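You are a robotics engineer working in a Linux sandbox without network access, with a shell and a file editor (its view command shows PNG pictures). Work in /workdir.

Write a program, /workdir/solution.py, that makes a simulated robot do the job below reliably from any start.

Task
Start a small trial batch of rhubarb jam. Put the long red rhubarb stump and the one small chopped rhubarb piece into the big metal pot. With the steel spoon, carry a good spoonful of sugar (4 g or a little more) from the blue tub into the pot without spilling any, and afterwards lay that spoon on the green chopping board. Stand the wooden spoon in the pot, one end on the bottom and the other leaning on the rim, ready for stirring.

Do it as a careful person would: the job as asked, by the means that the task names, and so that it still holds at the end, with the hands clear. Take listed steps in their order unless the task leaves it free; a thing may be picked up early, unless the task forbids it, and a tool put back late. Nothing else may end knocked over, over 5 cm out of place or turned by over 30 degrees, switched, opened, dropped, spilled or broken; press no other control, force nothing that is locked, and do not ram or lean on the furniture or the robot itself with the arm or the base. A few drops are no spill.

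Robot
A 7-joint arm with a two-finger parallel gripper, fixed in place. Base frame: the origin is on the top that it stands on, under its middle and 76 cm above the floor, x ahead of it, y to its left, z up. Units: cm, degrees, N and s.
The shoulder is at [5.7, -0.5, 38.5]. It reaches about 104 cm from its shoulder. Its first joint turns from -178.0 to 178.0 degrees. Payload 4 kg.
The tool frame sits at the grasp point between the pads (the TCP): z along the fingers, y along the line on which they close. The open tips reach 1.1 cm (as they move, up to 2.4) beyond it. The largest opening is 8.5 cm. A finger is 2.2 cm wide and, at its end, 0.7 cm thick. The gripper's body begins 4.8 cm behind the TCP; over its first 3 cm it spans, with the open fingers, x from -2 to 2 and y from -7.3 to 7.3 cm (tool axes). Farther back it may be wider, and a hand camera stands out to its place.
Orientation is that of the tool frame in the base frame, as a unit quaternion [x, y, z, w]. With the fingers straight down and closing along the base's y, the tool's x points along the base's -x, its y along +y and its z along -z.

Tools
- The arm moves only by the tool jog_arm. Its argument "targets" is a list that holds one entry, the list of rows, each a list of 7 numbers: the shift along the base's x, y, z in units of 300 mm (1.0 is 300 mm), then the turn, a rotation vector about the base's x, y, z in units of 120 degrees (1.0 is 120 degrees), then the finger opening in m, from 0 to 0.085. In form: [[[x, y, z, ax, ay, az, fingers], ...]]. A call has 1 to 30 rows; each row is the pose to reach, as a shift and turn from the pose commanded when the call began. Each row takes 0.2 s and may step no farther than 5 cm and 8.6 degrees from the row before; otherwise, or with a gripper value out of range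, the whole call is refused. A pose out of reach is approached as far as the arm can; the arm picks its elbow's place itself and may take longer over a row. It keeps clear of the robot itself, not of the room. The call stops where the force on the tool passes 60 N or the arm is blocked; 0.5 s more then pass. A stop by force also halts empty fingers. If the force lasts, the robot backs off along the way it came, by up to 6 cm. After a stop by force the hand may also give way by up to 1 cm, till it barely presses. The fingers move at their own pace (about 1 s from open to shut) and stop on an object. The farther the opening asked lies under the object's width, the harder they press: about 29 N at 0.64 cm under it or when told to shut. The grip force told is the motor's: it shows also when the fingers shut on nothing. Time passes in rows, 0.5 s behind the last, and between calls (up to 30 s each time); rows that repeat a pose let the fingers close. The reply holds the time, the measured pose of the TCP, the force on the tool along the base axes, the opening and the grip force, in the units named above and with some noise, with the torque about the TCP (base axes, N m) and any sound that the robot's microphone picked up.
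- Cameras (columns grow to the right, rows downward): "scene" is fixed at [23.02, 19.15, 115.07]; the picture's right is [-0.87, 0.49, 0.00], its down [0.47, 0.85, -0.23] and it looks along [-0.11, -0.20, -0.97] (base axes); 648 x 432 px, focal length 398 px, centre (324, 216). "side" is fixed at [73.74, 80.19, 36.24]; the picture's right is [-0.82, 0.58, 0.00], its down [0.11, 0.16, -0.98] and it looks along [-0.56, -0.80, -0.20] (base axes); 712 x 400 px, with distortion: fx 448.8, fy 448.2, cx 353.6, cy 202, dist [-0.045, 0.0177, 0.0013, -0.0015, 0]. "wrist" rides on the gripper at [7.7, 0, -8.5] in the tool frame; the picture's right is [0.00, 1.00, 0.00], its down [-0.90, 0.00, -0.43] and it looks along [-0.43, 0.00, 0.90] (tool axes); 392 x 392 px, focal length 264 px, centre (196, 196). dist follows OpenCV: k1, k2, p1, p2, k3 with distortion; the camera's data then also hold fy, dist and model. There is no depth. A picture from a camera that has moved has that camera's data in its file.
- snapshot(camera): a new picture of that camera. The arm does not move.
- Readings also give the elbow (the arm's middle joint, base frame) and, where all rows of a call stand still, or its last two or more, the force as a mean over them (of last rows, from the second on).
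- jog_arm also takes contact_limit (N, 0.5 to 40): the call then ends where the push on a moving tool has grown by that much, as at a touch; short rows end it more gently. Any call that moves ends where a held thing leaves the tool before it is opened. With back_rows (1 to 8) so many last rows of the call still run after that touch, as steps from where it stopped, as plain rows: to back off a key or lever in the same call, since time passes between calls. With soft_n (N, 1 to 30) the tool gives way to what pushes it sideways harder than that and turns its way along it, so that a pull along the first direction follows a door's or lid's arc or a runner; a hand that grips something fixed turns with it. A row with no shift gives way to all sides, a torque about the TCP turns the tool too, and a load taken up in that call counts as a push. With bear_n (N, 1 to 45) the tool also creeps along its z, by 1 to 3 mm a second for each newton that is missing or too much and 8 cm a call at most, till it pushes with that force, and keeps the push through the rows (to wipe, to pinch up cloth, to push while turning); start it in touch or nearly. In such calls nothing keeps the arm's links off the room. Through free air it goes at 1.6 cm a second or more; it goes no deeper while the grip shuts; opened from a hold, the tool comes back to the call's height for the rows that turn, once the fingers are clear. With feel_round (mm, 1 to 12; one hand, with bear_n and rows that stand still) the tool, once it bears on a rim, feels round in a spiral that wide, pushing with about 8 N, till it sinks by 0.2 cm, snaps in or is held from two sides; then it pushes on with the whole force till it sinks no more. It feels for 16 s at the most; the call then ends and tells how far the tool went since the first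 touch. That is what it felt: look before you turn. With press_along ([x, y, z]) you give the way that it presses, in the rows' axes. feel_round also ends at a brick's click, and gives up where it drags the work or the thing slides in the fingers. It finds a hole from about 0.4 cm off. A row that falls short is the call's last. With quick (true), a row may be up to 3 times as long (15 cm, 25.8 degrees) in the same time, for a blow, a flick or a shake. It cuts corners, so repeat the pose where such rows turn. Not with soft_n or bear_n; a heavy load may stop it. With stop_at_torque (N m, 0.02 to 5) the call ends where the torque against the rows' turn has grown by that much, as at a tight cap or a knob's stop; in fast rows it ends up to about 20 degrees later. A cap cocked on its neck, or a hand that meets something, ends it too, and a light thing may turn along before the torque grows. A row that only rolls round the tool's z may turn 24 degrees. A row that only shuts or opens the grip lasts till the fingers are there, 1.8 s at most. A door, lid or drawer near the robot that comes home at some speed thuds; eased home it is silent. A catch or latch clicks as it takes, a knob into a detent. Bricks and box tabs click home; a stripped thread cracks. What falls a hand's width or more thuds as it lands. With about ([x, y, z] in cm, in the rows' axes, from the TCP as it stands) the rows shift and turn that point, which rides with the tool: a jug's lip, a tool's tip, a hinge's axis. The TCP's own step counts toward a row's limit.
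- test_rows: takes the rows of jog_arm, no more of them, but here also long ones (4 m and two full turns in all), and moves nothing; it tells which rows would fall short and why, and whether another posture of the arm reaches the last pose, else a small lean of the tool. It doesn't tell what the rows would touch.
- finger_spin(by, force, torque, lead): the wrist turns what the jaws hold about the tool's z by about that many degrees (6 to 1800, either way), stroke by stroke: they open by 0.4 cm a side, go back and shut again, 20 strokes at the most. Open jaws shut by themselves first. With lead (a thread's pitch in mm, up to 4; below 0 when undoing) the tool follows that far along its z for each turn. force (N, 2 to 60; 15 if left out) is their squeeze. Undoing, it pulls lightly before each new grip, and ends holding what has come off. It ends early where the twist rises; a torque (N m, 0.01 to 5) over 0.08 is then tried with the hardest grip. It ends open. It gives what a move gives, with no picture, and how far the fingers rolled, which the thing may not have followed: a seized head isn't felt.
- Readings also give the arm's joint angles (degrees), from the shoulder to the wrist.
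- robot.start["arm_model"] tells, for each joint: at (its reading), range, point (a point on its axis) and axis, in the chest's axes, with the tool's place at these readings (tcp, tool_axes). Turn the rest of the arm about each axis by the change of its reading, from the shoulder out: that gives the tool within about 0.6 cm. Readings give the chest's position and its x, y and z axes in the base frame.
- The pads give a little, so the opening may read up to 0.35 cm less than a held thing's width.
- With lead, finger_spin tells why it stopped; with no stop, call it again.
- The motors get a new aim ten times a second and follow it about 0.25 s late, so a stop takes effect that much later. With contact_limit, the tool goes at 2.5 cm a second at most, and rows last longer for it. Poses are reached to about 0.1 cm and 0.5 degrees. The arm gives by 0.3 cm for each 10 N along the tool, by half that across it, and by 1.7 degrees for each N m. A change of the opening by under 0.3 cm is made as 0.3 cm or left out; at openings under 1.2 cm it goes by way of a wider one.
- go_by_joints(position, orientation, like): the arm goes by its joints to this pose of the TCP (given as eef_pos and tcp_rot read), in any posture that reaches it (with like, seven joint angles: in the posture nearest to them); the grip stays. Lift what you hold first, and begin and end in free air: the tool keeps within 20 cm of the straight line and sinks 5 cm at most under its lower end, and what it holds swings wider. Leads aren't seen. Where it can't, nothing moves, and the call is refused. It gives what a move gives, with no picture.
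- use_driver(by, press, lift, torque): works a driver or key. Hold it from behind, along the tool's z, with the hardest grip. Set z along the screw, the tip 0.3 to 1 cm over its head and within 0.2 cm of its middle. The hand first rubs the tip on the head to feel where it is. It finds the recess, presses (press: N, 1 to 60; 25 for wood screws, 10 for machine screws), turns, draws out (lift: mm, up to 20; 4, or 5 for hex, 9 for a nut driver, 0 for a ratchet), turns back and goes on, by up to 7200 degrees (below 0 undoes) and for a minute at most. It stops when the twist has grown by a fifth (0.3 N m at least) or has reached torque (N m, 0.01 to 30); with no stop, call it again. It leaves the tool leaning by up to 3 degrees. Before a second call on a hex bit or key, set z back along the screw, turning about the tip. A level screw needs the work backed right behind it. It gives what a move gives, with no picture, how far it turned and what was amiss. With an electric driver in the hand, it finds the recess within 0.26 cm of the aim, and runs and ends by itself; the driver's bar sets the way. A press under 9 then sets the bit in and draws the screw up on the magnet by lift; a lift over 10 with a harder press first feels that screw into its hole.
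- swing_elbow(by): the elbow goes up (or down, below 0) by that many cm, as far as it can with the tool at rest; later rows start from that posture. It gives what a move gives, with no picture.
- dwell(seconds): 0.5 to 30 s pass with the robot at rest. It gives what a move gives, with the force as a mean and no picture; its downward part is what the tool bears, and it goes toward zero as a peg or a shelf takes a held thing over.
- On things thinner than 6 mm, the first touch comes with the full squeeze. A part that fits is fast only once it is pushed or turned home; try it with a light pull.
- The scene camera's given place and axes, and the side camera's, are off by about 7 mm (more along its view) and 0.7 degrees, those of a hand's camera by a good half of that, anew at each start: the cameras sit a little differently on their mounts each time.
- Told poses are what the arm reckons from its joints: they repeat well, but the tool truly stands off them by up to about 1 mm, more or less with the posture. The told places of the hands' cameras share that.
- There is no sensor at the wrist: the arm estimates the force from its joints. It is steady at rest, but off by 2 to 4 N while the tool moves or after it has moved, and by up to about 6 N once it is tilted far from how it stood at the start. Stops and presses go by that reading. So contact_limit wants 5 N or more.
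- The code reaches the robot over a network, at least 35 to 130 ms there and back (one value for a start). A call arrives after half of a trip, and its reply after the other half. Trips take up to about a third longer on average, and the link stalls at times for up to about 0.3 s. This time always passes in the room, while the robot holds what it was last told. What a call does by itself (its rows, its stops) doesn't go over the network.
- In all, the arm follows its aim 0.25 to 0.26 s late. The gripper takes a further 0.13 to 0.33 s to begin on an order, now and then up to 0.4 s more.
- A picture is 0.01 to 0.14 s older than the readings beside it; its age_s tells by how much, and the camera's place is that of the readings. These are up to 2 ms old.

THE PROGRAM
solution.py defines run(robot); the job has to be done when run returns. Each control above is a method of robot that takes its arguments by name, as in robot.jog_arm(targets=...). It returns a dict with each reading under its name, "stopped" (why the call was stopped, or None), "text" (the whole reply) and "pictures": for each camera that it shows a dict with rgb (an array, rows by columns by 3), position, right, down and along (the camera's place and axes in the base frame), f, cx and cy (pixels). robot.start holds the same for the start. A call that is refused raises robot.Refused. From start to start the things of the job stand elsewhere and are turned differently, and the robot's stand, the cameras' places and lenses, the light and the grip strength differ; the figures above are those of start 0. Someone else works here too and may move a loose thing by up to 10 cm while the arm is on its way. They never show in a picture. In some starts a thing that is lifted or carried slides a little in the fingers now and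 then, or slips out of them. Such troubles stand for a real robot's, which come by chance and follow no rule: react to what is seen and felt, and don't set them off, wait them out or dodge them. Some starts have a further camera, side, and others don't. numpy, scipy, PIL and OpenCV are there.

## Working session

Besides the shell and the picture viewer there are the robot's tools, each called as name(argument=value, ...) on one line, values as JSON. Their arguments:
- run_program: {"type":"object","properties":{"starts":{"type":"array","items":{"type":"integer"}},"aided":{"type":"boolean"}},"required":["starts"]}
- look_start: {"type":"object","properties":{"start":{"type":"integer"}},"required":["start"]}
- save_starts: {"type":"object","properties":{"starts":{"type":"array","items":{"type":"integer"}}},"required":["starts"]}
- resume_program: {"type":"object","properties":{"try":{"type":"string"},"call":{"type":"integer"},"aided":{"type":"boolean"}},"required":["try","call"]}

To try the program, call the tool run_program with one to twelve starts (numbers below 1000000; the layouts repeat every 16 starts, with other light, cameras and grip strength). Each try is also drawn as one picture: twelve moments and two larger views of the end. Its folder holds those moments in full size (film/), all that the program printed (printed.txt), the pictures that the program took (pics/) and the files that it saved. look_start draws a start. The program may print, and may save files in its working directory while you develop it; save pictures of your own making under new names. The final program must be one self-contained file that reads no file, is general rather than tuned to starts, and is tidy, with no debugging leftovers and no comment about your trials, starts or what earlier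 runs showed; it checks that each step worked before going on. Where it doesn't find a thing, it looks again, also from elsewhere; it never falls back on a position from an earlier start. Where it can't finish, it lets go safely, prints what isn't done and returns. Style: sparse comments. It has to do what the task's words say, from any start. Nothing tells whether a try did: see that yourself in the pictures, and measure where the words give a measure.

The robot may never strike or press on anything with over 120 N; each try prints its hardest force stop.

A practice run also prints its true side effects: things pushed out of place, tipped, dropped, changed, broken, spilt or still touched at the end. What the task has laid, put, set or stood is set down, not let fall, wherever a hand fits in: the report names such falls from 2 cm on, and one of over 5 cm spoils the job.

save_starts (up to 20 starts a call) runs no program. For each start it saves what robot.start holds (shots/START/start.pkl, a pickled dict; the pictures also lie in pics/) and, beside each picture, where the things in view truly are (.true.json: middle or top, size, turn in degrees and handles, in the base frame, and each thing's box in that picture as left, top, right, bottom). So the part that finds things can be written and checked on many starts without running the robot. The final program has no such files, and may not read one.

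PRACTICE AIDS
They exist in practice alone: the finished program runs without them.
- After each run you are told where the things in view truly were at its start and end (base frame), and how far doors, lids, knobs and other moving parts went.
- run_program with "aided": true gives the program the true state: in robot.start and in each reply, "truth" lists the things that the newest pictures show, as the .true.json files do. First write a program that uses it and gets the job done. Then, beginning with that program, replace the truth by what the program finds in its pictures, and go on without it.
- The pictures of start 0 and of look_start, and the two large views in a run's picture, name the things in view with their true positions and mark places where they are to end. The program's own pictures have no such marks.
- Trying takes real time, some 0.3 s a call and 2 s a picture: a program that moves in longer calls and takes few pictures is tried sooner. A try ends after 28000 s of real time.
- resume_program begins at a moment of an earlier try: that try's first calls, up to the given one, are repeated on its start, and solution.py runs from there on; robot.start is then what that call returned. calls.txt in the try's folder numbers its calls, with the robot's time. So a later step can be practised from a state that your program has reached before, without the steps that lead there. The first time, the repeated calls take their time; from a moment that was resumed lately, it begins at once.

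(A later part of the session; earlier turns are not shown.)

```bash
cd /workdir && ls && ls dev src && wc -l src/* && cat src/a_geom.py src/b_plan.py
```

```text
dev
pics
runs
shots
solution.py
src
src_v1
start0
dev:
base.py
build.sh
build_shadow.sh
build_truth.sh
cam.py
clutter.npy
holds.py
kin.py
lib.py
mkclutter.py
mkscoop.py
mock.py
mockall.sh
mont.py
pick.py
sc.py
shadow.py
survey_try.py
t1.py
t10.py
t11.py
t12.py
t13.py
t14.py
t15.py
t16.py
t17.py
t18.py
t19.py
t2.py
t20.py
t21.py
t22.py
t23.py
t24.py
t25.py
t26.py
t27.py
t28.py
t29.py
t3.py
t30.py
t31.py
t32.py
t33.py
t34.py
t35.py
t36.py
t37.py
t38.py
t39.py
t4.py
t40.py
t41.py
t42.py
t5.py
t6.py
t7.py
t8.py
t9.py
tip.py
tk.py
truth_eyes.py

src:
a_geom.py
b_plan.py
c_view.py
d_eyes.py
e_cook.py
  146 src/a_geom.py
  319 src/b_plan.py
  140 src/c_view.py
  299 src/d_eyes.py
  488 src/e_cook.py
 1392 total
"""Start a trial batch of rhubarb jam. Lengths are in cm, angles in degrees, poses are 4 x 4 matrices."""
import contextlib
import itertools
import time

import cv2
import numpy as np
from scipy import ndimage
from scipy.sparse.csgraph import connected_components
from scipy.spatial import cKDTree
from scipy.spatial.transform import Rotation as Rot

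STUMP, PIECE, STEEL, WOOD = "rhubarb stump", "rhubarb piece", "steel spoon", "wooden spoon"
POT, TUB, BOARD = "pot", "sugar tub", "chopping board"
HANDLES, TABLE = "pot handles", "table"
RHUBARB = (STUMP, PIECE)

POT_R, POT_LIP, POT_H, POT_FLOOR = 11.5, 12.05, 16.0, 0.5
TUB_R, TUB_LIP, TUB_H = 6.1, 6.33, 14.5
BOARD_H = 0.8
BOARD_HALF = np.array([14.9, 10.15])

# Outlines of the things as they lie: place along the length, half width, height of that edge.
SHAPES = {
    STUMP: np.array([[-3.8, 1.1, 1.0], [0, 1.1, 1.0], [3.8, 1.5, 1.0]]),
    PIECE: np.array([[-1.05, 0.95, 1.0], [1.05, 0.95, 1.0]]),
    STEEL: np.array([[-9.3, .3, .3], [-8.6, .64, .2], [-7, .65, .2], [-4.7, .59, .45], [-2, .46, .95],
                     [.5, .33, 1.45], [2.2, .29, 1.75], [3.35, .34, 1.55], [3.7, .77, 1.55], [4.1, 1.25, 1.5],
                     [4.6, 1.6, 1.5], [5.4, 1.88, 1.5], [6.3, 1.97, 1.5], [7.5, 1.74, 1.55], [8.5, 1.32, 1.55],
                     [9.1, .9, 1.55], [9.4, .5, 1.55]]),
    WOOD: np.array([[-14.95, .55, .6], [5.8, .55, .7], [7, 1.1, .9], [8.5, 2.05, 1.1], [10.8, 2.4, 1.2],
                    [13, 1.95, 1.3], [14.4, 1.1, 1.3], [14.95, .4, 1.3]]),
}
STEEL_TIP = np.array([9.45, 0, 1.15])
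WOOD_TIP = np.array([14.8, 0, 0.8])

BASE_AXIS = np.array([6.0, 0.0])
FINGER_REACH = 2.35
OPEN = 8.5
TRAVEL_Z = 18.0
SURVEY_Z = 56.0

# The fingers' opening on the way to a thing, and the least and most that they may read once they hold it.
GRASPS = {STUMP: (5.5, 1.2, 3.8), PIECE: (5.0, 1.2, 3.2), STEEL: (3.6, 0.35, 1.6), WOOD: (3.8, 0.6, 1.8)}
# The steel spoon's tip over the pot: ahead, height, pitch.
POUR = np.array([(0, 27, 0), (0, 17, 8), (0, 12, 30), (0, 11, 62), (-0.5, 11.5, 95)])
LEAST_SUGAR, MOST_SUGAR = 4.8, 9.0
EXIT_PITCH = 44


class Setback(Exception):
    """A step went wrong and may be tried again."""


class NoWay(Setback):
    """The arm can't get there."""


def shift(x, y=None, z=None):
    T = np.eye(4)
    T[:3, 3] = x if y is None else (x, y, z)
    return T


def spin(axis, deg):
    T = np.eye(4)
    i, j = (axis + 1) % 3, (axis + 2) % 3
    T[i, i] = T[j, j] = np.cos(np.radians(deg))
    T[j, i] = np.sin(np.radians(deg))
    T[i, j] = -T[j, i]
    return T


def placed(x, y, z, yaw=0.0, pitch=0.0):
    return shift(x, y, z) @ spin(2, yaw) @ spin(1, pitch)


def poses_of(x, y, z, yaw=0.0, pitch=0.0, roll=0.0):
    """Like placed, for arrays."""
    values = np.column_stack(np.broadcast_arrays(x, y, z, yaw, pitch, roll))
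    T = np.tile(np.eye(4), (len(values), 1, 1))
    T[:, :3, 3], T[:, :3, :3] = values[:, :3], Rot.from_euler("ZYX", values[:, 3:], degrees=True).as_matrix()
    return T


def hand_at(x, y, z, yaw, lean=0.0):
    """Fingers down with the camera on the side of yaw; lean swings the fingertips to that side."""
    return placed(x, y, z, yaw, -lean) @ spin(0, 180)


def raised(T, dz):
    return shift(0, 0, dz) @ T


def apply(T, pts):
    return pts @ np.swapaxes(T[..., :3, :3], -1, -2) + T[..., None, :3, 3]


def yaw_of(T):
    return np.degrees(np.arctan2(T[1, 0], T[0, 0]))


def heading(deg):
    return np.stack([np.cos(np.radians(deg)), np.sin(np.radians(deg))], -1)


def wrap(deg):
    return (deg + 180) % 360 - 180


def norm(v):
    return np.linalg.norm(v, axis=-1)


def between(A, B, step, turn):
    """Poses after A up to B, for one pair or a batch, in steps no longer than given."""
    A, B = A.reshape(-1, 4, 4), B.reshape(-1, 4, 4)
    move = B[:, :3, 3] - A[:, :3, 3]
    swing = Rot.from_matrix(B[:, :3, :3] @ A[:, :3, :3].transpose(0, 2, 1)).as_rotvec()
    n = int(np.ceil(max(norm(move).max() / step, np.degrees(norm(swing).max()) / turn, 1e-6)))
    out = np.repeat(A[:, None], n, 1)
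    for k in range(n):
        out[:, k, :3, 3] += move * (k + 1) / n
        out[:, k, :3, :3] = Rot.from_rotvec(swing * (k + 1) / n).as_matrix() @ A[:, :3, :3]
    return out


def section(name, s):
    shape = SHAPES[name]
    return np.interp(s, shape[:, 0], shape[:, 1]), np.interp(s, shape[:, 0], shape[:, 2])


def balls_of(name, T):
    """A thing at pose T as balls: x, y, z, radius."""
    half = SHAPES[name][-1, 0]
    s = np.linspace(0.7 - half, half - 0.7, int(half) + 2)
    width, height = section(name, s)
    return np.column_stack([apply(T, np.column_stack([s, 0 * s, height])), width])


def leaning(pot, feet, bearings):
    """Poses of the wooden spoon with its tip on the pot's bottom at feet and its handle on the rim."""
    past = (feet * heading(bearings)).sum(-1)
    run, rise = past + np.sqrt(POT_R ** 2 - norm(feet) ** 2 + past ** 2) - 0.3, POT_H - POT_FLOOR
    pitch = np.degrees(np.arctan2(rise, run) + np.arcsin(WOOD_TIP[2] / np.hypot(rise, run)))
    return poses_of(*(pot[:2, 3] + feet).T, POT_FLOOR, bearings, pitch) @ shift(-WOOD_TIP)


class Kinematics:
    def __init__(self, start):
        model = start["arm_model"]
        chest = np.array(start["chest axes"], float).T
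        origin = np.array(start["chest position"], float)
        self.zero = np.array(model["at"], float)
        self.limits = np.array(model["range"], float)
        self.points = np.array(model["point"], float) @ chest.T + origin
        axes = np.array(model["axis"], float) @ chest.T
        self.axes = axes / norm(axes)[:, None]
        self.tcp = chest @ np.array(model["tcp"], float) + origin
        self.tool = Rot.from_matrix(chest @ np.array(model["tool_axes"], float).T).as_matrix()
        self.cross = np.array([[[0, -z, y], [z, 0, -x], [-y, x, 0]] for x, y, z in self.axes])

    def forward(self, q):
        """Joint points, joint axes and tool pose for each posture."""
        a = np.radians(np.reshape(q, (-1, 7)) - self.zero)[..., None, None]
        turns = np.eye(3) + np.sin(a) * self.cross + (1 - np.cos(a)) * (self.cross @ self.cross)
        T = np.tile(np.eye(4), (len(a), 1, 1))
        R, t = T[:, :3, :3], T[:, :3, 3]
        points, axes = np.empty((2, len(a), 7, 3))
        for j in range(7):
            points[:, j], axes[:, j] = R @ self.points[j] + t, R @ self.axes[j]
            R = R @ turns[:, j]
            t = points[:, j] - R @ self.points[j]
        T[:, :3, :3], T[:, :3, 3] = R @ self.tool, R @ self.tcp + t
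        return points, axes, T

    def solve(self, q, goal, rounds):
        """Least joint motion toward the goals; also tells which were reached."""
        for _ in range(rounds):
            points, axes, T = self.forward(q)
            swing = Rot.from_matrix(goal[:, :3, :3] @ T[:, :3, :3].transpose(0, 2, 1)).as_rotvec()
            error = np.hstack([(goal[:, :3, 3] - T[:, :3, 3]) / 30, swing])
            J = np.concatenate([np.cross(axes, T[:, None, :3, 3] - points) / 30, axes], 2)
            step = J @ np.linalg.solve(J.transpose(0, 2, 1) @ J + 1e-4 * np.eye(6), error[..., None])
            q = q + np.degrees(step[..., 0]).clip(-25, 25)
        return q, norm(error) < 0.03

    def postures(self, goals):
        """Postures for each goal over a fan of elbow places, with the index of their goal."""
        shoulder, elbow, wrist = self.points[[1, 3, 5]]
        upper, fore = norm(elbow - shoulder), norm(wrist - elbow)
        swings = np.radians([-60, -40, -20, 0, 20, 40, 60])
        index = np.repeat(np.arange(len(goals)), len(swings))
        swing = np.tile(swings, len(goals))[:, None]
        G = goals[index]
        reach = G[:, :3, 3] - G[:, :3, 2] * norm(self.tcp - wrist) - (*BASE_AXIS, shoulder[2])
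        span = norm(reach).clip(upper - fore + 1, upper + fore - 0.1)[:, None]
        along = reach / norm(reach)[:, None]
        side = np.cross(along, [1e-6, 0, 1])
        side /= norm(side)[:, None]
        near = (upper ** 2 - fore ** 2 + span ** 2) / (2 * span)
        out = np.cos(swing) * np.cross(side, along) + np.sin(swing) * side
        arm = near * along + np.sqrt(upper ** 2 - near ** 2) * out
        q1, q2 = np.arctan2(arm[:, 1], arm[:, 0]), np.arccos(arm[:, 2] / upper)
        lower = Rot.from_euler("ZY", np.column_stack([q1, q2])).inv().apply(span * along - arm)
        q3, q4 = np.arctan2(lower[:, 1], lower[:, 0]), np.arccos((lower[:, 2] / fore).clip(-1, 1))
        R = (Rot.from_euler("ZY", np.column_stack([q1, q2])) * Rot.from_euler("ZY", np.column_stack([q3, q4])))
        W = R.inv().as_matrix() @ G[:, :3, :3] @ spin(2, 180)[:3, :3]
        q5, q6 = np.arctan2(W[:, 1, 2], W[:, 0, 2]), np.arccos(W[:, 2, 2].clip(-1, 1))
        q7 = np.arctan2(W[:, 2, 1], -W[:, 2, 0])
        q = np.degrees(np.column_stack([q1, q2, -q3, q4, -q5, q6, -q7]))
        q = np.vstack([q, q * [1, -1, 1, 1, 1, 1, 1] + [180, 0, 180, 0, 0, 0, 0]])
        q = wrap(np.vstack([q, q * [1, 1, 1, 1, 1, -1, 1] + [0, 0, 0, 0, 180, 0, 180]]))
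        index = np.tile(index, 4)
        keep = (abs(q[:, 2]) < 110) & (abs(q[:, 4]) < 110) & (self.slack(q) > 0)
        if not keep.any():
            return q[keep], index[keep]
        q, reached = self.solve(q[keep], goals[index[keep]], 5)
        return q[reached], index[keep][reached]

    def slack(self, q):
        room = np.minimum(q - self.limits[:, 0], self.limits[:, 1] - q)
        return (room * [1, 1, 1, 5, 1, 1, 1]).min(-1)


def hand_balls(gap):
    """The hand's body and its fingertips as balls in the tool frame."""
    body = [(0, 0, -31, 6.3), (0, 0, -26, 5), (0, 0, -21, 4.4), (0, 0, -16.5, 4.4), (0, 0, -12, 4.2),
            (0, 0, -7.8, 3.2), (8.1, 0, -9.7, 2), (5, 0, -11.2, 1.3), (5.6, 0, -15.5, 2.3), (-4.1, 0, -10.2, 2.4)]
    tips = []
    for s in (-1, 1):
        body += [(5.6, 3 * s, -15.5, 2.3), (0, 3.5 * s, -9, 2.2), (0, s * (4.1 + 0.15 * gap), -6.7, 2.2),
                 (0, s * (gap / 2 + 1.7), -3.4, 2)]
        tips += [(x, s * (gap / 2 + 0.5), z, 0.8) for x in (-0.5, 0.5) for z in (-0.5, 1.6)]
    return np.array(body, float), np.array(tips, float)


class Room:
    """Distances to the robot's own stand and to what has been seen on the table."""

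    def __init__(self):
        self.things, self.lost = {}, {}
        self.clutter = None

    def lose(self, name):
        if name in self.things:
            self.lost[name] = self.things.pop(name)

    def put(self, name, T):
        if name == POT and POT in self.things:
            for content in [other for other in SHAPES if self.in_pot(other)]:
                self.things[content] = shift(T[:3, 3] - self.things[POT][:3, 3]) @ self.things[content]
        self.things[name] = T

    def in_pot(self, name):
        return name in self.things and norm(self.things[name][:2, 3] - self.things[POT][:2, 3]) < POT_R

    def on_board(self, name):
        balls = balls_of(name, np.linalg.inv(self.things[BOARD]) @ self.things[name])
        return bool((abs(balls[:, :2]) < BOARD_HALF).all())

    @staticmethod
    def post(p, xy, radius, low, high):
        out = np.stack([norm(p[..., :2] - xy) - radius, np.maximum(low - p[..., 2], p[..., 2] - high)])
        return np.hypot(*out.clip(0)) + out.max(0).clip(None, 0)

    def to_stand(self, p):
        plate = abs(p - [0.95, 4.3, 8.4]) - [10.7, 17.6, 1.7]
        return np.min([norm(plate.clip(0)) + plate.max(-1).clip(None, 0), self.post(p, (0, 0), 11, -5, 7),
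                       self.post(p, (-6, 16.5), 3, 7, 80), self.post(p, (-4, 16.5), 9, 73, 100)], 0)

    def to_column(self, p):
        return np.minimum(self.post(p, BASE_AXIS, 5.5, 7, 30), self.post(p, BASE_AXIS, 7, 27, 44))

    def to_all(self, p, ignore):
        d = [self.to_stand(p)]
        for name, T in self.things.items():
            if name == ignore or name == BOARD:
                continue
            if name in (POT, TUB):
                radius, height, taper = (POT_R, POT_H, 0) if name == POT else (TUB_R, TUB_H, 0.1)
                wall = radius - taper * (height - p[..., 2]).clip(0)
                d.append(np.hypot(norm(p[..., :2] - T[:2, 3]) - wall, (p[..., 2] - height).clip(0)) - 0.15)
            if name == POT:
                local = abs(apply(np.linalg.inv(T), p.reshape(-1, 3)).reshape(p.shape) - [0, 0, 14.6])
                d.append(norm((abs(local - [14.3, 0, 0]) - [2.7, 5, 1]).clip(0)))
            if name in SHAPES:
                balls = balls_of(name, T)
                far, which = cKDTree(balls[:, :3]).query(p)
                d.append(far - balls[which, 3])
        if self.clutter is not None:
            d.append(self.clutter.query(p, distance_upper_bound=14)[0] - 1.0)
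        return np.min(d, 0)


class Planner:
    MARGIN = 1.0

    def __init__(self, kin, room):
        self.kin, self.room = kin, room
        self.rng = np.random.default_rng(0)

    def hand_clearance(self, T, gap, load, ignore):
        body, tips = hand_balls(gap)
        tips = tips if load is None else np.vstack([tips, load])
        balls = np.vstack([body, tips])
        p = apply(T, balls[:, :3])
        d = np.minimum(self.room.to_all(p, ignore), self.room.to_column(p)) - balls[:, 3]
        above = p[..., 2] - balls[:, 3]
        n = len(body)
        return np.minimum(np.minimum(d, above)[..., :n].min(-1), d[..., n:].min(-1) + 0.7), above.min(-1)

    def arm_clearance(self, points):
        shoulder, elbow, wrist = points[:, 1, None], points[:, 3, None], points[:, 5, None]
        upper = shoulder + np.linspace(0.25, 1, 6)[:, None] * (elbow - shoulder)
        fore = elbow + np.linspace(0.2, 0.8, 4)[:, None] * (wrist - elbow)
        p = np.concatenate([upper, fore], 1)
        radius = np.array([5.2, 5, 5, 5, 5.5, 7, 5.5, 5, 4.8, 5])
        return (np.minimum(self.room.to_all(p, None), p[..., 2]) - radius).min(-1)

    def rank(self, options, gap, now, load=None, ignore=None, stay=False, most=250):
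        """Options are (cost, key poses, note). Gives the workable ones, best first, as
        (cost, key poses, note, first posture); with stay they have to start from the posture now."""
        if not options:
            return []
        keys = np.array([o[1] for o in options])
        cost = np.array([o[0] for o in options], float)
        live = np.flatnonzero(self.hand_clearance(keys, gap, load, ignore)[0].min(1) > self.MARGIN)
        if not len(live):
            return []
        keys = keys[live]
        poses = np.concatenate([keys[:, :1]] + [between(keys[:, k], keys[:, k + 1], 3, 10)
                                                for k in range(keys.shape[1] - 1)], 1)
        clear = self.hand_clearance(poses, gap, load, ignore)[0]
        cost = cost[live] + 1.5 * (4 - clear).clip(0).mean(1) + 0.5 * (4 - clear.min(1)).clip(0)
        cost[clear.min(1) <= self.MARGIN] = np.inf
        order = np.argsort(cost)[:np.isfinite(cost).sum()]
        for first in range(0, len(order), most):
            batch = order[first:first + most]
            if stay:
                start, which = np.tile(now, (len(batch), 1)), np.arange(len(batch))
            else:
                start, which = self.kin.postures(poses[batch, 0])
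            which = batch[which]
            total = cost[which] + self.follow(start, poses, which)
            total += (abs(start - now) * [1, 1, 0.7, 1, 0.5, 0.7, 0.5]).sum(1) / 200
            ranked = [(total[i], keys[which[i]], options[live[which[i]]][2], start[i])
                      for i in np.argsort(total)[:np.isfinite(total).sum()]]
            if ranked:
                return ranked
        return []

    def follow(self, q, poses, which):
        """What it costs each posture to follow its poses; infinite where it can't."""
        cost = np.full(len(q), np.inf)
        live, worst = np.arange(len(q)), np.zeros(len(q))
        for k in range(poses.shape[1]):
            if not len(live):
                return cost
            new, reached = self.kin.solve(q, poses[which[live], k], 3)
            points = self.kin.forward(new)[0]
            slack, clear = self.kin.slack(new), self.arm_clearance(points)
            behind = (-12 - points[:, 3, 0]).clip(0) / 3
            strain = (25 - slack).clip(0) / 12 + (5 - clear).clip(0) / 2 + (new[:, [2, 4]] ** 2).sum(1) / 9000 + behind
            good = reached & (slack > 5) & (clear > self.MARGIN) & (abs(new - q).max(1) < 32)
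            q, live, worst = new[good], live[good], np.maximum(worst, strain)[good]
        cost[live] = worst
        return cost

    def route(self, start, goal, gap, load, floor):
        """Postures to pass on straight lines in joint space, or None."""
        def judge(q):
            points, _, T = self.kin.forward(q)
            clear, low = self.hand_clearance(T, gap, load, None)
            return np.minimum(clear, self.arm_clearance(points)), low, -T[:, 2, 2], T[:, :3, 3]

        clear, low, upright, ends = judge(np.array([start, goal]))
        floor = min(low.min() - 0.5, floor)

        def free(a, b, margin):
            q = np.linspace(a, b, int(abs(b - a).max() / 4) + 2)
            c, z, up, tcp = judge(q)
            need = np.minimum(margin, (clear - 0.3 + 0.2 * norm(tcp[:, None] - ends)).min(1))
            return bool(((c > need) & (z > floor) & (up > upright.min() - 0.25)).all())

        for margin, spread, count in ((3.5, 12, 1), (3.5, 25, 1), (3.5, 25, 2), (1.5, 20, 1), (1.5, 35, 2)):
            if free(start, goal, margin):
                return [goal]
            share = np.sort(self.rng.uniform(0.1, 0.9, (300, count, 1)), 1)
            vias = start + share * (goal - start) + self.rng.normal(0, spread, (300, count, 7))
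            c, z, _, _ = judge(vias)
            good = ((c > margin) & (z > floor)).reshape(300, count) & (self.kin.slack(vias) > 5)
            routes = [np.vstack([start, v, goal]) for v in vias[good.all(1)]]
            routes.sort(key=lambda r: norm(np.diff(judge(r)[3], axis=0)).sum() + norm(np.diff(r, axis=0)).sum() / 4)
            for r in routes[:40]:
                if all(free(a, b, margin) for a, b in zip(r, r[1:])):
                    return list(r[1:])
        return None


class Arm:
    def __init__(self, robot, room):
        self.robot, self.room = robot, room
        self.kin = Kinematics(robot.start)
        self.aim = OPEN
        self.held = self.in_hand = self.as_taken = None
        self.grams = 0
        self.note(robot.start)

    def note(self, reply):
        self.pose = shift(np.array(reply["eef_pos"], float))
        self.pose[:3, :3] = Rot.from_quat(reply["tcp_rot"]).as_matrix()
        self.q = np.array(reply["joint angles"], float)
        self.gap = reply["finger_gap"]
        self.stopped = reply["stopped"]
        if self.held and self.gap < 0.25:
            name, self.held, self.grams = self.held, None, 0
            self.room.lost[name] = self.pose @ self.in_hand
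            raise Setback(f"the {name} slipped out of the fingers")

    def call(self, control, **arguments):
        try:
            self.note(control(**arguments))
        except self.robot.Refused as refusal:
            raise Setback(f"a move was refused: {refusal}")

    @property
    def load(self):
        return balls_of(self.held, self.in_hand) if self.held else None

    def send(self, poses, **options):
        rows = [[*(T[:3, 3] - self.pose[:3, 3]) / 30,
                 *Rot.from_matrix(T[:3, :3] @ self.pose[:3, :3].T).as_rotvec(degrees=True) / 120,
                 self.aim / 100] for T in poses]
        self.call(self.robot.jog_arm, targets=[np.array(rows).tolist()], **options)

    def jog(self, keys, step=2.5, turn=6.0, touch=None, gap=None):
        """Follow key poses. With touch (N) a contact ends the move; tells whether one did."""
        self.aim = gap or self.aim
        keys = [self.pose, *keys]
        poses = np.concatenate([between(a, b, step, turn)[0] for a, b in zip(keys, keys[1:])])
        for part in np.array_split(poses, -(-len(poses) // 30)):
            self.send(part, **({"contact_limit": touch} if touch else {}))
            if self.stopped and touch:
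                return True
            if self.stopped:
                raise Setback(f"the arm was stopped: {self.stopped}")
            if norm(self.pose[:3, 3] - part[-1][:3, 3]) > 1.0:
                raise Setback("the arm fell short of its aim")
        return False

    def fingers(self, gap):
        if gap != self.aim:
            self.aim = gap
            self.send([self.pose] * 3)

    def travel(self, route):
        for a, b in zip([self.q, *route], route):
            legs = int(np.ceil((abs(b - a) / [45, 45, 60, 45, 60, 45, 120]).max()))
            for q in np.linspace(a, b, legs + 1)[1:]:
                T = self.kin.forward(q)[2][0]
                self.call(self.robot.go_by_joints, position=T[:3, 3].tolist(), like=q.tolist(),
                          orientation=Rot.from_matrix(T[:3, :3]).as_quat().tolist())
                if self.stopped:
                    raise Setback(f"the arm was stopped: {self.stopped}")
```

```bash
cd /workdir && cat src/c_view.py src/d_eyes.py
```

```text
class View:
    """A picture with its camera; frame has the axes right, down, along."""

    def __init__(self, picture, mount=np.eye(4)):
        self.rgb = np.asarray(picture["rgb"], np.float32)
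        self.frame = shift(np.array(picture["position"], float))
        axes = np.column_stack([picture[k] for k in ("right", "down", "along")])
        self.frame[:3, :3] = Rot.from_matrix(axes).as_matrix()
        self.focal = np.array([picture["f"], picture.get("fy", picture["f"])], float)
        self.centre = np.array([picture["cx"], picture["cy"]], float) - 0.5
        self.hand = self.frame @ np.linalg.inv(mount)
        self.usable = np.ones(self.rgb.shape[:2], np.uint8)
        self.depth = np.full(self.rgb.shape[:2], np.nan, np.float32)

    @property
    def eye(self):
        return self.frame[:3, 3]

    def project(self, p):
        local = (p - self.eye) @ self.frame[:3, :3]
        return local[..., :2] / local[..., 2:].clip(0.5) * self.focal + self.centre

    def rays(self, uv):
        flat = (uv - self.centre) / self.focal
        return np.concatenate([flat, np.ones_like(flat[..., :1])], -1) @ self.frame[:3, :3].T

    def covered_by(self, corners):
        """The pixels behind the convex body with these corners."""
        mask = np.zeros(self.usable.shape, np.uint8)
        corners = corners[(corners - self.eye) @ self.frame[:3, 2] > 0.5]
        if len(corners):
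            cv2.fillConvexPoly(mask, cv2.convexHull(self.project(corners).astype(np.int32)), 1)
        return mask > 0

    def adjust(self, offset, gap):
        """Shift the camera on its mount and mark the pixels that the hand hides."""
        self.frame[:3, 3] += self.hand[:3, :3] @ offset
        self.usable[:] = 1
        for side in (-1, 1):
            tip = 1.4 + (FINGER_REACH - 1.1) * np.sqrt(max(0, 1 - (gap / OPEN) ** 2))
            pad = box((-1.3, 1.3), (gap / 2 - 0.15, gap / 2 + 1.1), (-3, tip))
            link = np.vstack([box((-2, 2), (gap / 2 + 0.3, gap / 2 + 2.6), (tip - 5.5, tip - 4.2)),
                              box((-2, 2), (1.2, 6), (-6, -5.5))])
            back = np.vstack([box((-1, 1), (gap / 2, gap / 2 + 1.6), (tip - 1.2, tip - 1)), link])
            for part in (pad, link, back, box((-2, 2), (0, 4), (-6, -4.6))):
                self.usable[self.covered_by(apply(self.hand, part * [1, side, 1]))] = 0


def box(*spans):
    return np.array(list(itertools.product(*spans)), float)


def sample(image, uv, outside=0):
    """The image's values at any array of pixel places."""
    flat = uv.reshape(-1, 2).astype(np.float32)
    grid = np.resize(flat, (len(flat) // 1024 + 1, 1024, 2))
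    values = cv2.remap(image, grid, None, cv2.INTER_LINEAR, borderValue=(outside,) * 4)
    return values.reshape(-1, *image.shape[2:])[:len(flat)].reshape(uv.shape[:-1] + image.shape[2:])


def blur(image, sigma):
    return cv2.GaussianBlur(image, (0, 0), sigma)


def climb(score, start, spans, rounds=4, count=7):
    """Grid search that closes in on the best of score(candidates)."""
    best, spans = np.array(start, float), np.array(spans, float)
    for n in np.broadcast_to(count, rounds):
        candidates = best + box(*[np.linspace(-s, s, n if s else 1) for s in spans])
        values = score(candidates)
        best, spans = candidates[values.argmax()], spans * 2.4 / (n - 1)
    return best, values.max()


def mount_offset(views, gap):
    """How far the hand's camera sits off its told place, from the light side faces of the open pads."""
    gray = np.log(np.mean([v.rgb.mean(2) for v in views], 0) + 8)
    inner, outer = gap / 2, gap / 2 + 0.7
    edges = [((1.1, y, z), (0, way, 0)) for y, way in ((inner, 1), (outer, -1)) for z in np.linspace(-2.4, 0.6, 10)]
    edges += [((1.1, y, -2.65), (0, 0, 1)) for y in np.linspace(inner + 0.15, outer - 0.15, 5)]
    places, inward = np.vstack([edges, np.array(edges) * [1, -1, 1]]).transpose(1, 0, 2)
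    view, offset = views[0], np.zeros(3)
    for span, count, sigma, step in ((1.8, 31, 1.5, 0.1), (0.2, 9, 0.7, 0.05)):
        image = blur(gray, sigma)

        def score(offsets):
            inside, outside = (sample(image, view.project(apply(view.hand, places + k * inward - offsets[:, None])),
                                      np.nan) for k in (step, -step))
            return np.nan_to_num(np.tanh((inside - outside) / 0.3)).mean(1)

        offset, _ = climb(score, offset, [span] * 3, 2, (count, 5))
    return offset


def stereo(view, others, near, far):
    """Points that match between a view and others taken beside it; leaves their depths in the view."""
    def texture(v):
        image = blur(v.rgb, 0.6)
        return (image - blur(image, 3)) * v.usable[..., None]

    def window(a, b):
        return cv2.blur(cv2.transform(a * b, np.ones((1, 3))), (7, 7))

    size = view.usable.shape[::-1]
    K = np.array([[view.focal[0], 0, view.centre[0]], [0, view.focal[1], view.centre[1]], [0, 0, 1]])
    baseline = max(norm(o.eye - view.eye) for o in others)
    inverse = np.arange(1 / far, 1 / near, 1 / (baseline * view.focal[0]))
    own = texture(view)
    power = window(own, own) + 4
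    each = np.zeros((len(others), len(inverse), *view.usable.shape), np.float32)
    for other, scores in zip(others, each):
        image, move = texture(other), np.linalg.inv(other.frame) @ view.frame
        for k, w in enumerate(inverse):
            H = K @ (move[:3, :3] + np.outer(move[:3, 3], [0, 0, w])) @ np.linalg.inv(K)
            seen = cv2.warpPerspective(image, H, size, flags=cv2.INTER_LINEAR | cv2.WARP_INVERSE_MAP)
            scores[k] = window(own, seen) / np.sqrt(power * (window(seen, seen) + 4))
    scores = (each.mean(0) + each.min(0)) / 2
    best = scores[1:-1].argmax(0)[None] + 1
    before, top, after = (np.take_along_axis(scores, best + k, 0)[0] for k in (-1, 0, 1))
    rival = np.where(abs(np.arange(len(inverse))[:, None, None] - best) > 3, scores, -1).max(0)
    good = (top > 0.62) & (top - rival > 0.06) & (top >= np.maximum(before, after)) & (view.usable > 0)
    level = np.where(good, best[0], -9).astype(np.int16)
    cv2.filterSpeckles(level, -9, 60, 1)
    rows, cols = np.nonzero(level >= 0)
    fine = (best[0] + (after - before) / (2 * (2 * top - before - after) + 1e-6))[rows, cols]
    view.depth[rows, cols] = depth = 1 / np.interp(fine, np.arange(len(inverse)), inverse)
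    return view.eye + view.rays(np.column_stack([cols, rows])) * depth[:, None]


def solid_parts(points, views):
    """The points on a centimetre grid, without those that most views see through and without stray clusters."""
    beyond = np.array([sample(v.depth, v.project(points), np.nan) - (points - v.eye) @ v.frame[:3, 2] for v in views])
    points = points[(abs(beyond) < 3).sum(0) > (beyond > 3).sum(0)]
    cells, counts = np.unique(np.round(points), axis=0, return_counts=True)
    cells = cells[counts >= 2]
    links = cKDTree(cells).sparse_distance_matrix(cKDTree(cells), 2.1)
    labels = connected_components(links)[1]
    return cells[np.bincount(labels)[labels] >= 20]


def ring(radius, z):
    return np.column_stack([radius * heading(np.arange(0, 360, 6)), np.full(60, z)])


def outline(corners, count):
    """Points spread along a counter-clockwise polygon, and the inward direction at each."""
    corners = np.vstack([corners, corners[:1]])
    length = np.cumsum([0, *norm(np.diff(corners, axis=0))])
    marks = (np.arange(count) + 0.5) * length[-1] / count
    points, ahead = (np.column_stack([np.interp(marks + d, length, c) for c in corners.T]) for d in (0, 0.02))
    inward = np.cross([0, 0, 1], ahead - points)
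    return points, inward / norm(inward)[:, None]


def both_sides(shape):
    return np.vstack([shape * [1, -1, 1], shape[::-1]])


OUTLINES = {name: outline(both_sides(shape), 40 + 6 * int(shape[-1, 0])) for name, shape in SHAPES.items()}
OUTLINES[STUMP] = outline(np.array([[-3.7, -1.3, 1], [-1.5, -1.1, 1], [0, -1.05, 1], [1.5, -1.25, 1], [3.3, -1.85, 1],
                                    [3.7, 0.95, 1], [0, 1.1, 1], [-2, 0.9, 1], [-3.9, 0.55, 1]]), 50)
OUTLINES[POT] = outline(ring(POT_LIP, POT_H), 90)
OUTLINES[TUB] = outline(ring(TUB_LIP, TUB_H), 70)
BAR = outline(both_sides(box((15.15, 16.45), (4,), (14.6,))), 30)
OUTLINES[HANDLES] = [np.vstack([part, part * [-1, -1, 1]]) for part in BAR]
OUTLINES[BOARD] = outline(both_sides(box((-1, 1), (1,), (1,)) * [*BOARD_HALF, BOARD_H]), 100)

# Colours as the logarithms of red and of blue over green, and how far they may stray.
COLOURS = {STUMP: (0.75, 0, 0.5, 0.3), PIECE: (0.7, -0.03, 0.5, 0.3), STEEL: (0.02, 0, 0.4, 0.4),
           WOOD: (0.22, -0.38, 0.3, 0.3), POT: (0, -0.03, 0.35, 0.35), TUB: (-0.3, 0.25, 0.3, 0.3),
           BOARD: (-0.26, -1.15, 0.4, 0.55), HANDLES: (0, 0, 0.3, 0.3), TABLE: (0.62, -0.5, 0.4, 0.45)}
LEAST_FIT = 0.35


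def tints(rgb):
    return cv2.transform(np.log(rgb + 8), np.array([[1, -1, 0], [0, -1, 1], [0, 0.6, 0]]))


def likeness(name, tint):
    red, blue, red_spread, blue_spread = COLOURS[name]
    return np.exp(-((tint[..., 0] - red) / red_spread) ** 2 - ((tint[..., 1] - blue) / blue_spread) ** 2)


def mean_of_seen(values):
    """The mean along the first axis without the gaps, and where there is one."""
    count = np.isfinite(values).sum(0)
    return np.nansum(values, 0) / count.clip(1), count > 0


def sugar_in_bowl(view, spoon):
    """Grams on the steel spoon, from the area in which dark gaps between grains run both ways."""
    cell = 0.05
    x, y = np.mgrid[2.8:10.2:cell, -2.6:2.6:cell]
    image = sample(view.rgb, view.project(apply(spoon, np.dstack([x, y, 0 * x + 1.55]))))
    gray = np.log(blur(image, 1).min(2) + 25)
    bowl = ((abs(y) < section(STEEL, x)[0] - 0.2) & (x > 4.3) & (x < 9.2)).astype(np.float32)
    gaps = [blur(cv2.morphologyEx(gray, cv2.MORPH_BLACKHAT, np.ones(bar, np.uint8)).clip(0, 0.3) * bowl, 5)
            for bar in ((9, 1), (1, 9))]
    grainy = np.minimum(*gaps) / blur(bowl, 5).clip(0.01) * bowl
    pile = grainy > 0.5 * max(0.07, np.percentile(grainy[bowl > 0], 90))
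    patches = cv2.findContours(pile.astype(np.uint8), cv2.RETR_EXTERNAL, cv2.CHAIN_APPROX_SIMPLE)[0]
    if not patches:
        return 0.0
    area = cv2.contourArea(cv2.convexHull(max(patches, key=cv2.contourArea))) * cell ** 2
    return 0.42 * area ** 1.2


class Matcher:
    """Scores poses by how much of a thing's outline shows as an edge with the thing's colour inside."""

    def __init__(self, name, sights, about, tolerance):
        self.name, self.sights = name, []
        self.points, self.inward = OUTLINES[name]
        points = apply(about, self.points).reshape(-1, 3)
        for view, image in sights:
            pixel = norm(points.mean(0) - view.eye) / view.focal[0]
            step = max(tolerance, 1.3 * pixel)
            if np.isfinite(sample(image, view.project(points), np.nan)).any():
                soft = blur(np.nan_to_num(image), 0.4 * step / pixel)
                soft[ndimage.maximum_filter(np.isnan(image[..., 0]), int(step / pixel) + 2)] = np.nan
                self.sights.append((view, soft, step))

    def __call__(self, poses):
        points, inward = apply(poses, self.points), self.inward @ poses[:, :3, :3].transpose(0, 2, 1)
        values = np.full((max(1, len(self.sights)), *points.shape[:2]), np.nan)
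        for value, (view, image, step) in zip(values, self.sights):
            inner, outer = (sample(image, view.project(points + k * inward), np.nan) for k in (step, -step))
            core = sample(image, view.project(points + 0.7 * inward), np.nan) if self.name in RHUBARB else inner
            unrest = np.nan_to_num(norm(outer - np.roll(outer, 1, 1)))
            edge = np.tanh(norm(inner - outer) / 0.4) - 0.5 * np.tanh(unrest / 0.4)
            value[:] = edge * likeness(self.name, core)
        value, seen = mean_of_seen(values)
        return value.sum(1) / np.sqrt(seen.sum(1).clip(1) * len(self.points))


class Eyes:
    def __init__(self, robot, arm, room):
        self.robot, self.arm, self.room = robot, arm, room
        self.things = room.things
        self.mount = np.linalg.inv(arm.pose) @ View(robot.start["pictures"]["wrist"]).frame
        self.offset, self.cast = np.zeros((2, 3), np.float32)
        self.not_bare = None

    def shoot(self):
        time.sleep(0.4)  # the arm comes to rest
        view = View(self.robot.snapshot(camera="wrist")["pictures"]["wrist"], self.mount)
        view.adjust(self.offset, self.arm.gap)
        return view

    def calibrate(self, views):
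        """Correct the camera's place and its colour cast by the look of the fingers."""
        offset = mount_offset(views, self.arm.gap)
        self.offset += offset
        for view in views:
            view.adjust(offset, self.arm.gap)
        self.cast[:2] = np.median(np.vstack([tints(v.rgb)[v.usable == 0] for v in views]), 0)[:2]

    def sight(self, view, name, low=True):
        """The view with its tints, blank where the robot or, for a low thing, anything else is in the way."""
        hidden = (view.usable == 0) | view.covered_by(box((-9.8, 11.7), (-13.3, 21.9), (6.7, 10.1)))
        others = {self.arm.held: view.hand @ self.arm.in_hand} if self.arm.held else {}
        if low:
            others.update(self.things)
        for other, T in others.items():
            if other in SHAPES and other != name:
                balls = balls_of(other, T)
                for pair in zip(balls, balls[1:]):
                    hidden |= view.covered_by(np.vstack([b[:3] + ring(b[3] + 0.6, z) for b in pair for z in (-.6, .6)]))
            elif other == TUB:
                hidden |= view.covered_by(apply(T, np.vstack([ring(5, 0), ring(TUB_LIP, TUB_H)])))
            elif other == POT:
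                floor, mouth = (view.covered_by(apply(T, ring(POT_R, z))) for z in (0, POT_H))
                body = apply(T, np.vstack([ring(POT_LIP, 0), ring(POT_LIP, POT_H)]))
                hidden |= view.covered_by(body) & ~(floor & mouth)
        if low and self.room.clutter:
            cells = self.room.clutter.data
            depth = (cells - view.eye) @ view.frame[:3, 2]
            specks = np.zeros_like(view.usable)
            for (u, v), d in zip(view.project(cells[depth > 5]), depth[depth > 5]):
                cv2.circle(specks, (int(u), int(v)), int(view.focal[0] / d) + 1, 1, -1)
            hidden |= specks > 0
        image = tints(view.rgb) - self.cast
        image[hidden] = np.nan
        return view, image

    def support(self, name, xy):
        z = np.zeros(xy.shape[:-1])
        if name in SHAPES and BOARD in self.things:
            board = self.things[BOARD]
            z[(abs((xy - board[:2, 3]) @ board[:2, :2]) < BOARD_HALF).all(-1)] = BOARD_H
        if name in SHAPES and POT in self.things:
            z[norm(xy - self.things[POT][:2, 3]) < POT_R] = POT_FLOOR
        return z

    def candidates(self, name, sights, centre, reach, count=10):
        """Places and turns where the thing's colour shows in about its shape, on a map made of the views."""
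        points, inward = OUTLINES[name]
        size = norm(points[:, :2]).max()
        cell = 0.4 if size > 5 else 0.3
        half, n = int(size / cell) + 1, int((reach + size) / cell)
        xy = centre + cell * np.moveaxis(np.mgrid[-n:n + 1, -n:n + 1], 0, -1)
        grid = np.dstack([xy, self.support(name, xy) + points[:, 2].mean()])
        like, seen = mean_of_seen([sample(blur(likeness(name, image), 0.8), view.project(grid), np.nan)
                                   for view, image in sights])
        slopes = np.nan_to_num(np.gradient(np.where(seen, like, np.nan))).astype(np.float32)
        best, turn = np.zeros((2, *like.shape))
        for yaw in [0] if name in (POT, TUB) else np.arange(0, 360, min(15, 55 / size)):
            R = spin(2, yaw)[:2, :2]
            kernels = np.zeros((2 * half + 1, 2 * half + 1, 2), np.float32)
            np.add.at(kernels, tuple(np.round(R @ points[:, :2].T / cell).astype(int) + half), inward[:, :2] @ R.T)
            response = sum(cv2.filter2D(slopes[k], -1, kernels[..., k], borderType=cv2.BORDER_CONSTANT) for k in (0, 1))
            turn[response > best], best = yaw, np.maximum(best, response)
        peaks = (best == ndimage.maximum_filter(best, 7)) & (best > 0.3 * best.max()) & (norm(xy - centre) < reach)
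        return np.column_stack([xy[peaks], turn[peaks]])[np.argsort(-best[peaks])[:count]]

    def fit(self, name, sights, start, near, tolerance, span):
        """The best pose around a start, and its score; what the pictures leave open stays as in near."""
        size = norm(OUTLINES[name][0][:, :2]).max()
        matcher = Matcher(name, sights, placed(*start[:2], 0, start[2]), tolerance)

        def score(c):
            value = matcher(poses_of(c[:, 0], c[:, 1], self.support(name, c[:, :2]), c[:, 2]))
            if near is None:
                return value
            off = norm(c[:, :2] - near[:2, 3]) + abs(wrap(c[:, 2] - yaw_of(near))) * size / 60
            return value + 0.04 * np.exp(-off / 2)

        return climb(score, start, [span, span, 0 if name in (POT, TUB) else min(25, 60 * span / size)], 3, (7, 5, 5))

    def locate(self, name, views, near, reach):
        sights = [self.sight(view, name, name in SHAPES) for view in views]
        starts = [*self.candidates(name, sights, BASE_AXIS if near is None else near[:2, 3], reach)]
        if near is not None:
            starts.append(np.array([*near[:2, 3], yaw_of(near)]))
        if not starts:
            return None, 0
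        rough = sorted((self.fit(name, sights, start, near, 0.35, 0.8) for start in starts), key=lambda f: -f[1])
        fine = [self.fit(name, sights, start, near, 0.25 if name == STUMP else 0.17, 0.3) for start, _ in rough[:2]]
        (x, y, yaw), value = max(fine, key=lambda f: f[1])
        return placed(x, y, self.support(name, np.array([[x, y]]))[0], yaw), value

    def find(self, name, views, near=None, reach=85):
        T, value = self.locate(name, views, near, reach)
        if value < LEAST_FIT:
            return False
        if name == POT and (near is None or norm(T[:3, 3] - near[:3, 3]) > 1.2):
            turns = np.array([T @ spin(2, yaw) for yaw in range(0, 180, 2)])
            T = turns[Matcher(HANDLES, [self.sight(v, POT, False) for v in views], turns, 0.4)(turns).argmax()]
        elif name == POT:
            T[:3, :3] = near[:3, :3]
        self.room.put(name, T)
        return True

    def find_leaning(self, view):
        """Look for the wooden spoon standing in the pot."""
        pot = self.things[POT]
        grid = box(np.arange(-10, 10.1, 0.8), np.arange(-10, 10.1, 0.8), np.arange(0, 360, 3))
        grid = grid[(norm(grid[:, :2]) < 10) & ((grid[:, :2] * heading(grid[:, 2])).sum(1) > 0)]
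        matcher = Matcher(WOOD, [self.sight(view, WOOD, False)], raised(pot, 8), 0.35)

        def score(c):
            return np.concatenate([matcher(leaning(pot, part[:, :2], part[:, 2])) for part in np.array_split(c, 10)])

        best, value = climb(score, grid[score(grid).argmax()], (0.6, 0.6, 3), 2)
        if value > LEAST_FIT:
            self.things[WOOD] = leaning(pot, best[None, :2], best[2:])[0]
        return value > LEAST_FIT

    def map_table(self, groups):
        """Note what stands up from the table, and where its top is not bare."""
        middles, unknown = [group[1] for group in groups], []
        self.room.clutter = None
        for before, view, after in groups:
            points = stereo(view, [before, after], 13, 300)
            known = np.isnan(self.sight(view, TABLE)[1][..., 0]) | view.covered_by(apply(self.things[POT], ring(POT_R, POT_H)))
            unknown.append(points[sample(cv2.dilate(np.float32(known), np.ones((11, 11))), view.project(points)) == 0])
        points = np.vstack(unknown)
        keep = (points[:, 2] > 5.5) & (self.room.to_stand(points) > 3) & (self.room.to_column(points) > 4)
        keep &= (norm(points[:, :2] - self.things[POT][:2, 3]) > 20) | (points[:, 2] > 26)
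        self.room.clutter = cKDTree(solid_parts(points[keep], middles))
        grid = box(np.arange(-80, 90, 0.7), np.arange(-85, 85, 0.7), (0,))
        like, _ = mean_of_seen([sample(likeness(TABLE, image), view.project(grid), np.nan)
                                for view, image in (self.sight(v, TABLE) for v in middles)])
        under_spoon = cKDTree(balls_of(STEEL, self.things[STEEL])[:, :3]).query(grid)[0] < 4
        self.not_bare = cKDTree(grid[(like < 0.35) & ~under_spoon])

    def bare_places(self, name, around):
        """Poses near a place where the thing would lie on the bare table with room about it."""
        x, y, yaw = box(np.arange(-28, 29, 4), np.arange(-28, 29, 4), np.arange(0, 360, 30)).T
        places = poses_of(x + around[0, 3], y + around[1, 3], 0, yaw)
        points = apply(places, balls_of(name, np.eye(4))[:, :3])
        free = (self.not_bare.query(points)[0] > 4.5) & (self.room.to_all(points, name) > 4)
        return places[(free & (self.support(name, points[..., :2]) == 0)).all(1)]

    def check_hold(self):
        """Look how the steel spoon has slid, pivoted and rolled since it was taken; gives the view and its pose."""
        view, taken = self.shoot(), self.arm.as_taken
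        s = (np.linalg.inv(taken) @ [0, 0, FINGER_REACH - 0.9, 1])[0]
        pinch = placed(s, 0, section(STEEL, s)[1], 0, -11)
        points, inward = outline(both_sides(SHAPES[STEEL][4:]), 130)

        def moved(c):
            across, side, out, pitch, roll = c.T
            return poses_of(across, side, out) @ taken @ pinch @ poses_of(0, 0, 0, 0, pitch, roll) @ np.linalg.inv(pinch)

        def scorer(step):
            image = np.where(view.usable[..., None], blur(tints(view.rgb), 11 * step), np.float32("nan"))

            def score(c):
                inner, outer = (sample(image, view.project(apply(view.hand @ moved(c), points + k * inward)), np.nan)
                                for k in (step, -step))
                unlikely = 0.08 * c[:, 2] ** 2 + 4e-4 * (c[:, 3] + 2.5 * c[:, 0]) ** 2 + 1e-3 * abs(c[:, 4])
                return mean_of_seen(np.tanh(norm(inner - outer) / 0.35).T)[0] - unlikely
            return score

        rolls = (-14, 0, 14) if self.arm.gap > 0.5 else (-85, 85)
        grid = box(np.arange(-3, 1.6, 0.2), (-0.15, 0.15), (-0.4, 0, 0.4), np.arange(-10, 21, 1.5), rolls)
        rough = scorer(0.13)
        best, _ = climb(rough, grid[rough(grid).argmax()], (0.25, 0.2, 0.3, 2, 8), 2, 5)
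        best, _ = climb(scorer(0.07), best, (0.15, 0.08, 0.15, 1.5, 3), 2, 5)
        slid = (abs(best[[0, 2, 3]]) > (0.3, 0.3, 2)).any()
        # A spoon on its edge is laid down half righted, and then falls flat.
        self.arm.in_hand = moved((best * [slid, 0, slid, slid, 1]).clip(-35, 35)[None])[0]
        return view, view.hand @ moved(best[None])[0]

    def sugar_level(self, views):
        if not self.find(TUB, views, self.things[TUB], 13):
            self.room.lose(TUB)
            raise Setback("the sugar tub is not where it was")
        points = stereo(views[1], views[::2], 12, 50)
        heights = points[norm(points[:, :2] - self.things[TUB][:2, 3]) < 4, 2]
        if len(heights) < 100 or not 5 < np.median(heights) < TUB_H:
            raise Setback("the sugar's level can't be made out")
        return np.median(heights) - 0.45

    def sugar_on_spoon(self):
        return sugar_in_bowl(*self.check_hold())
```

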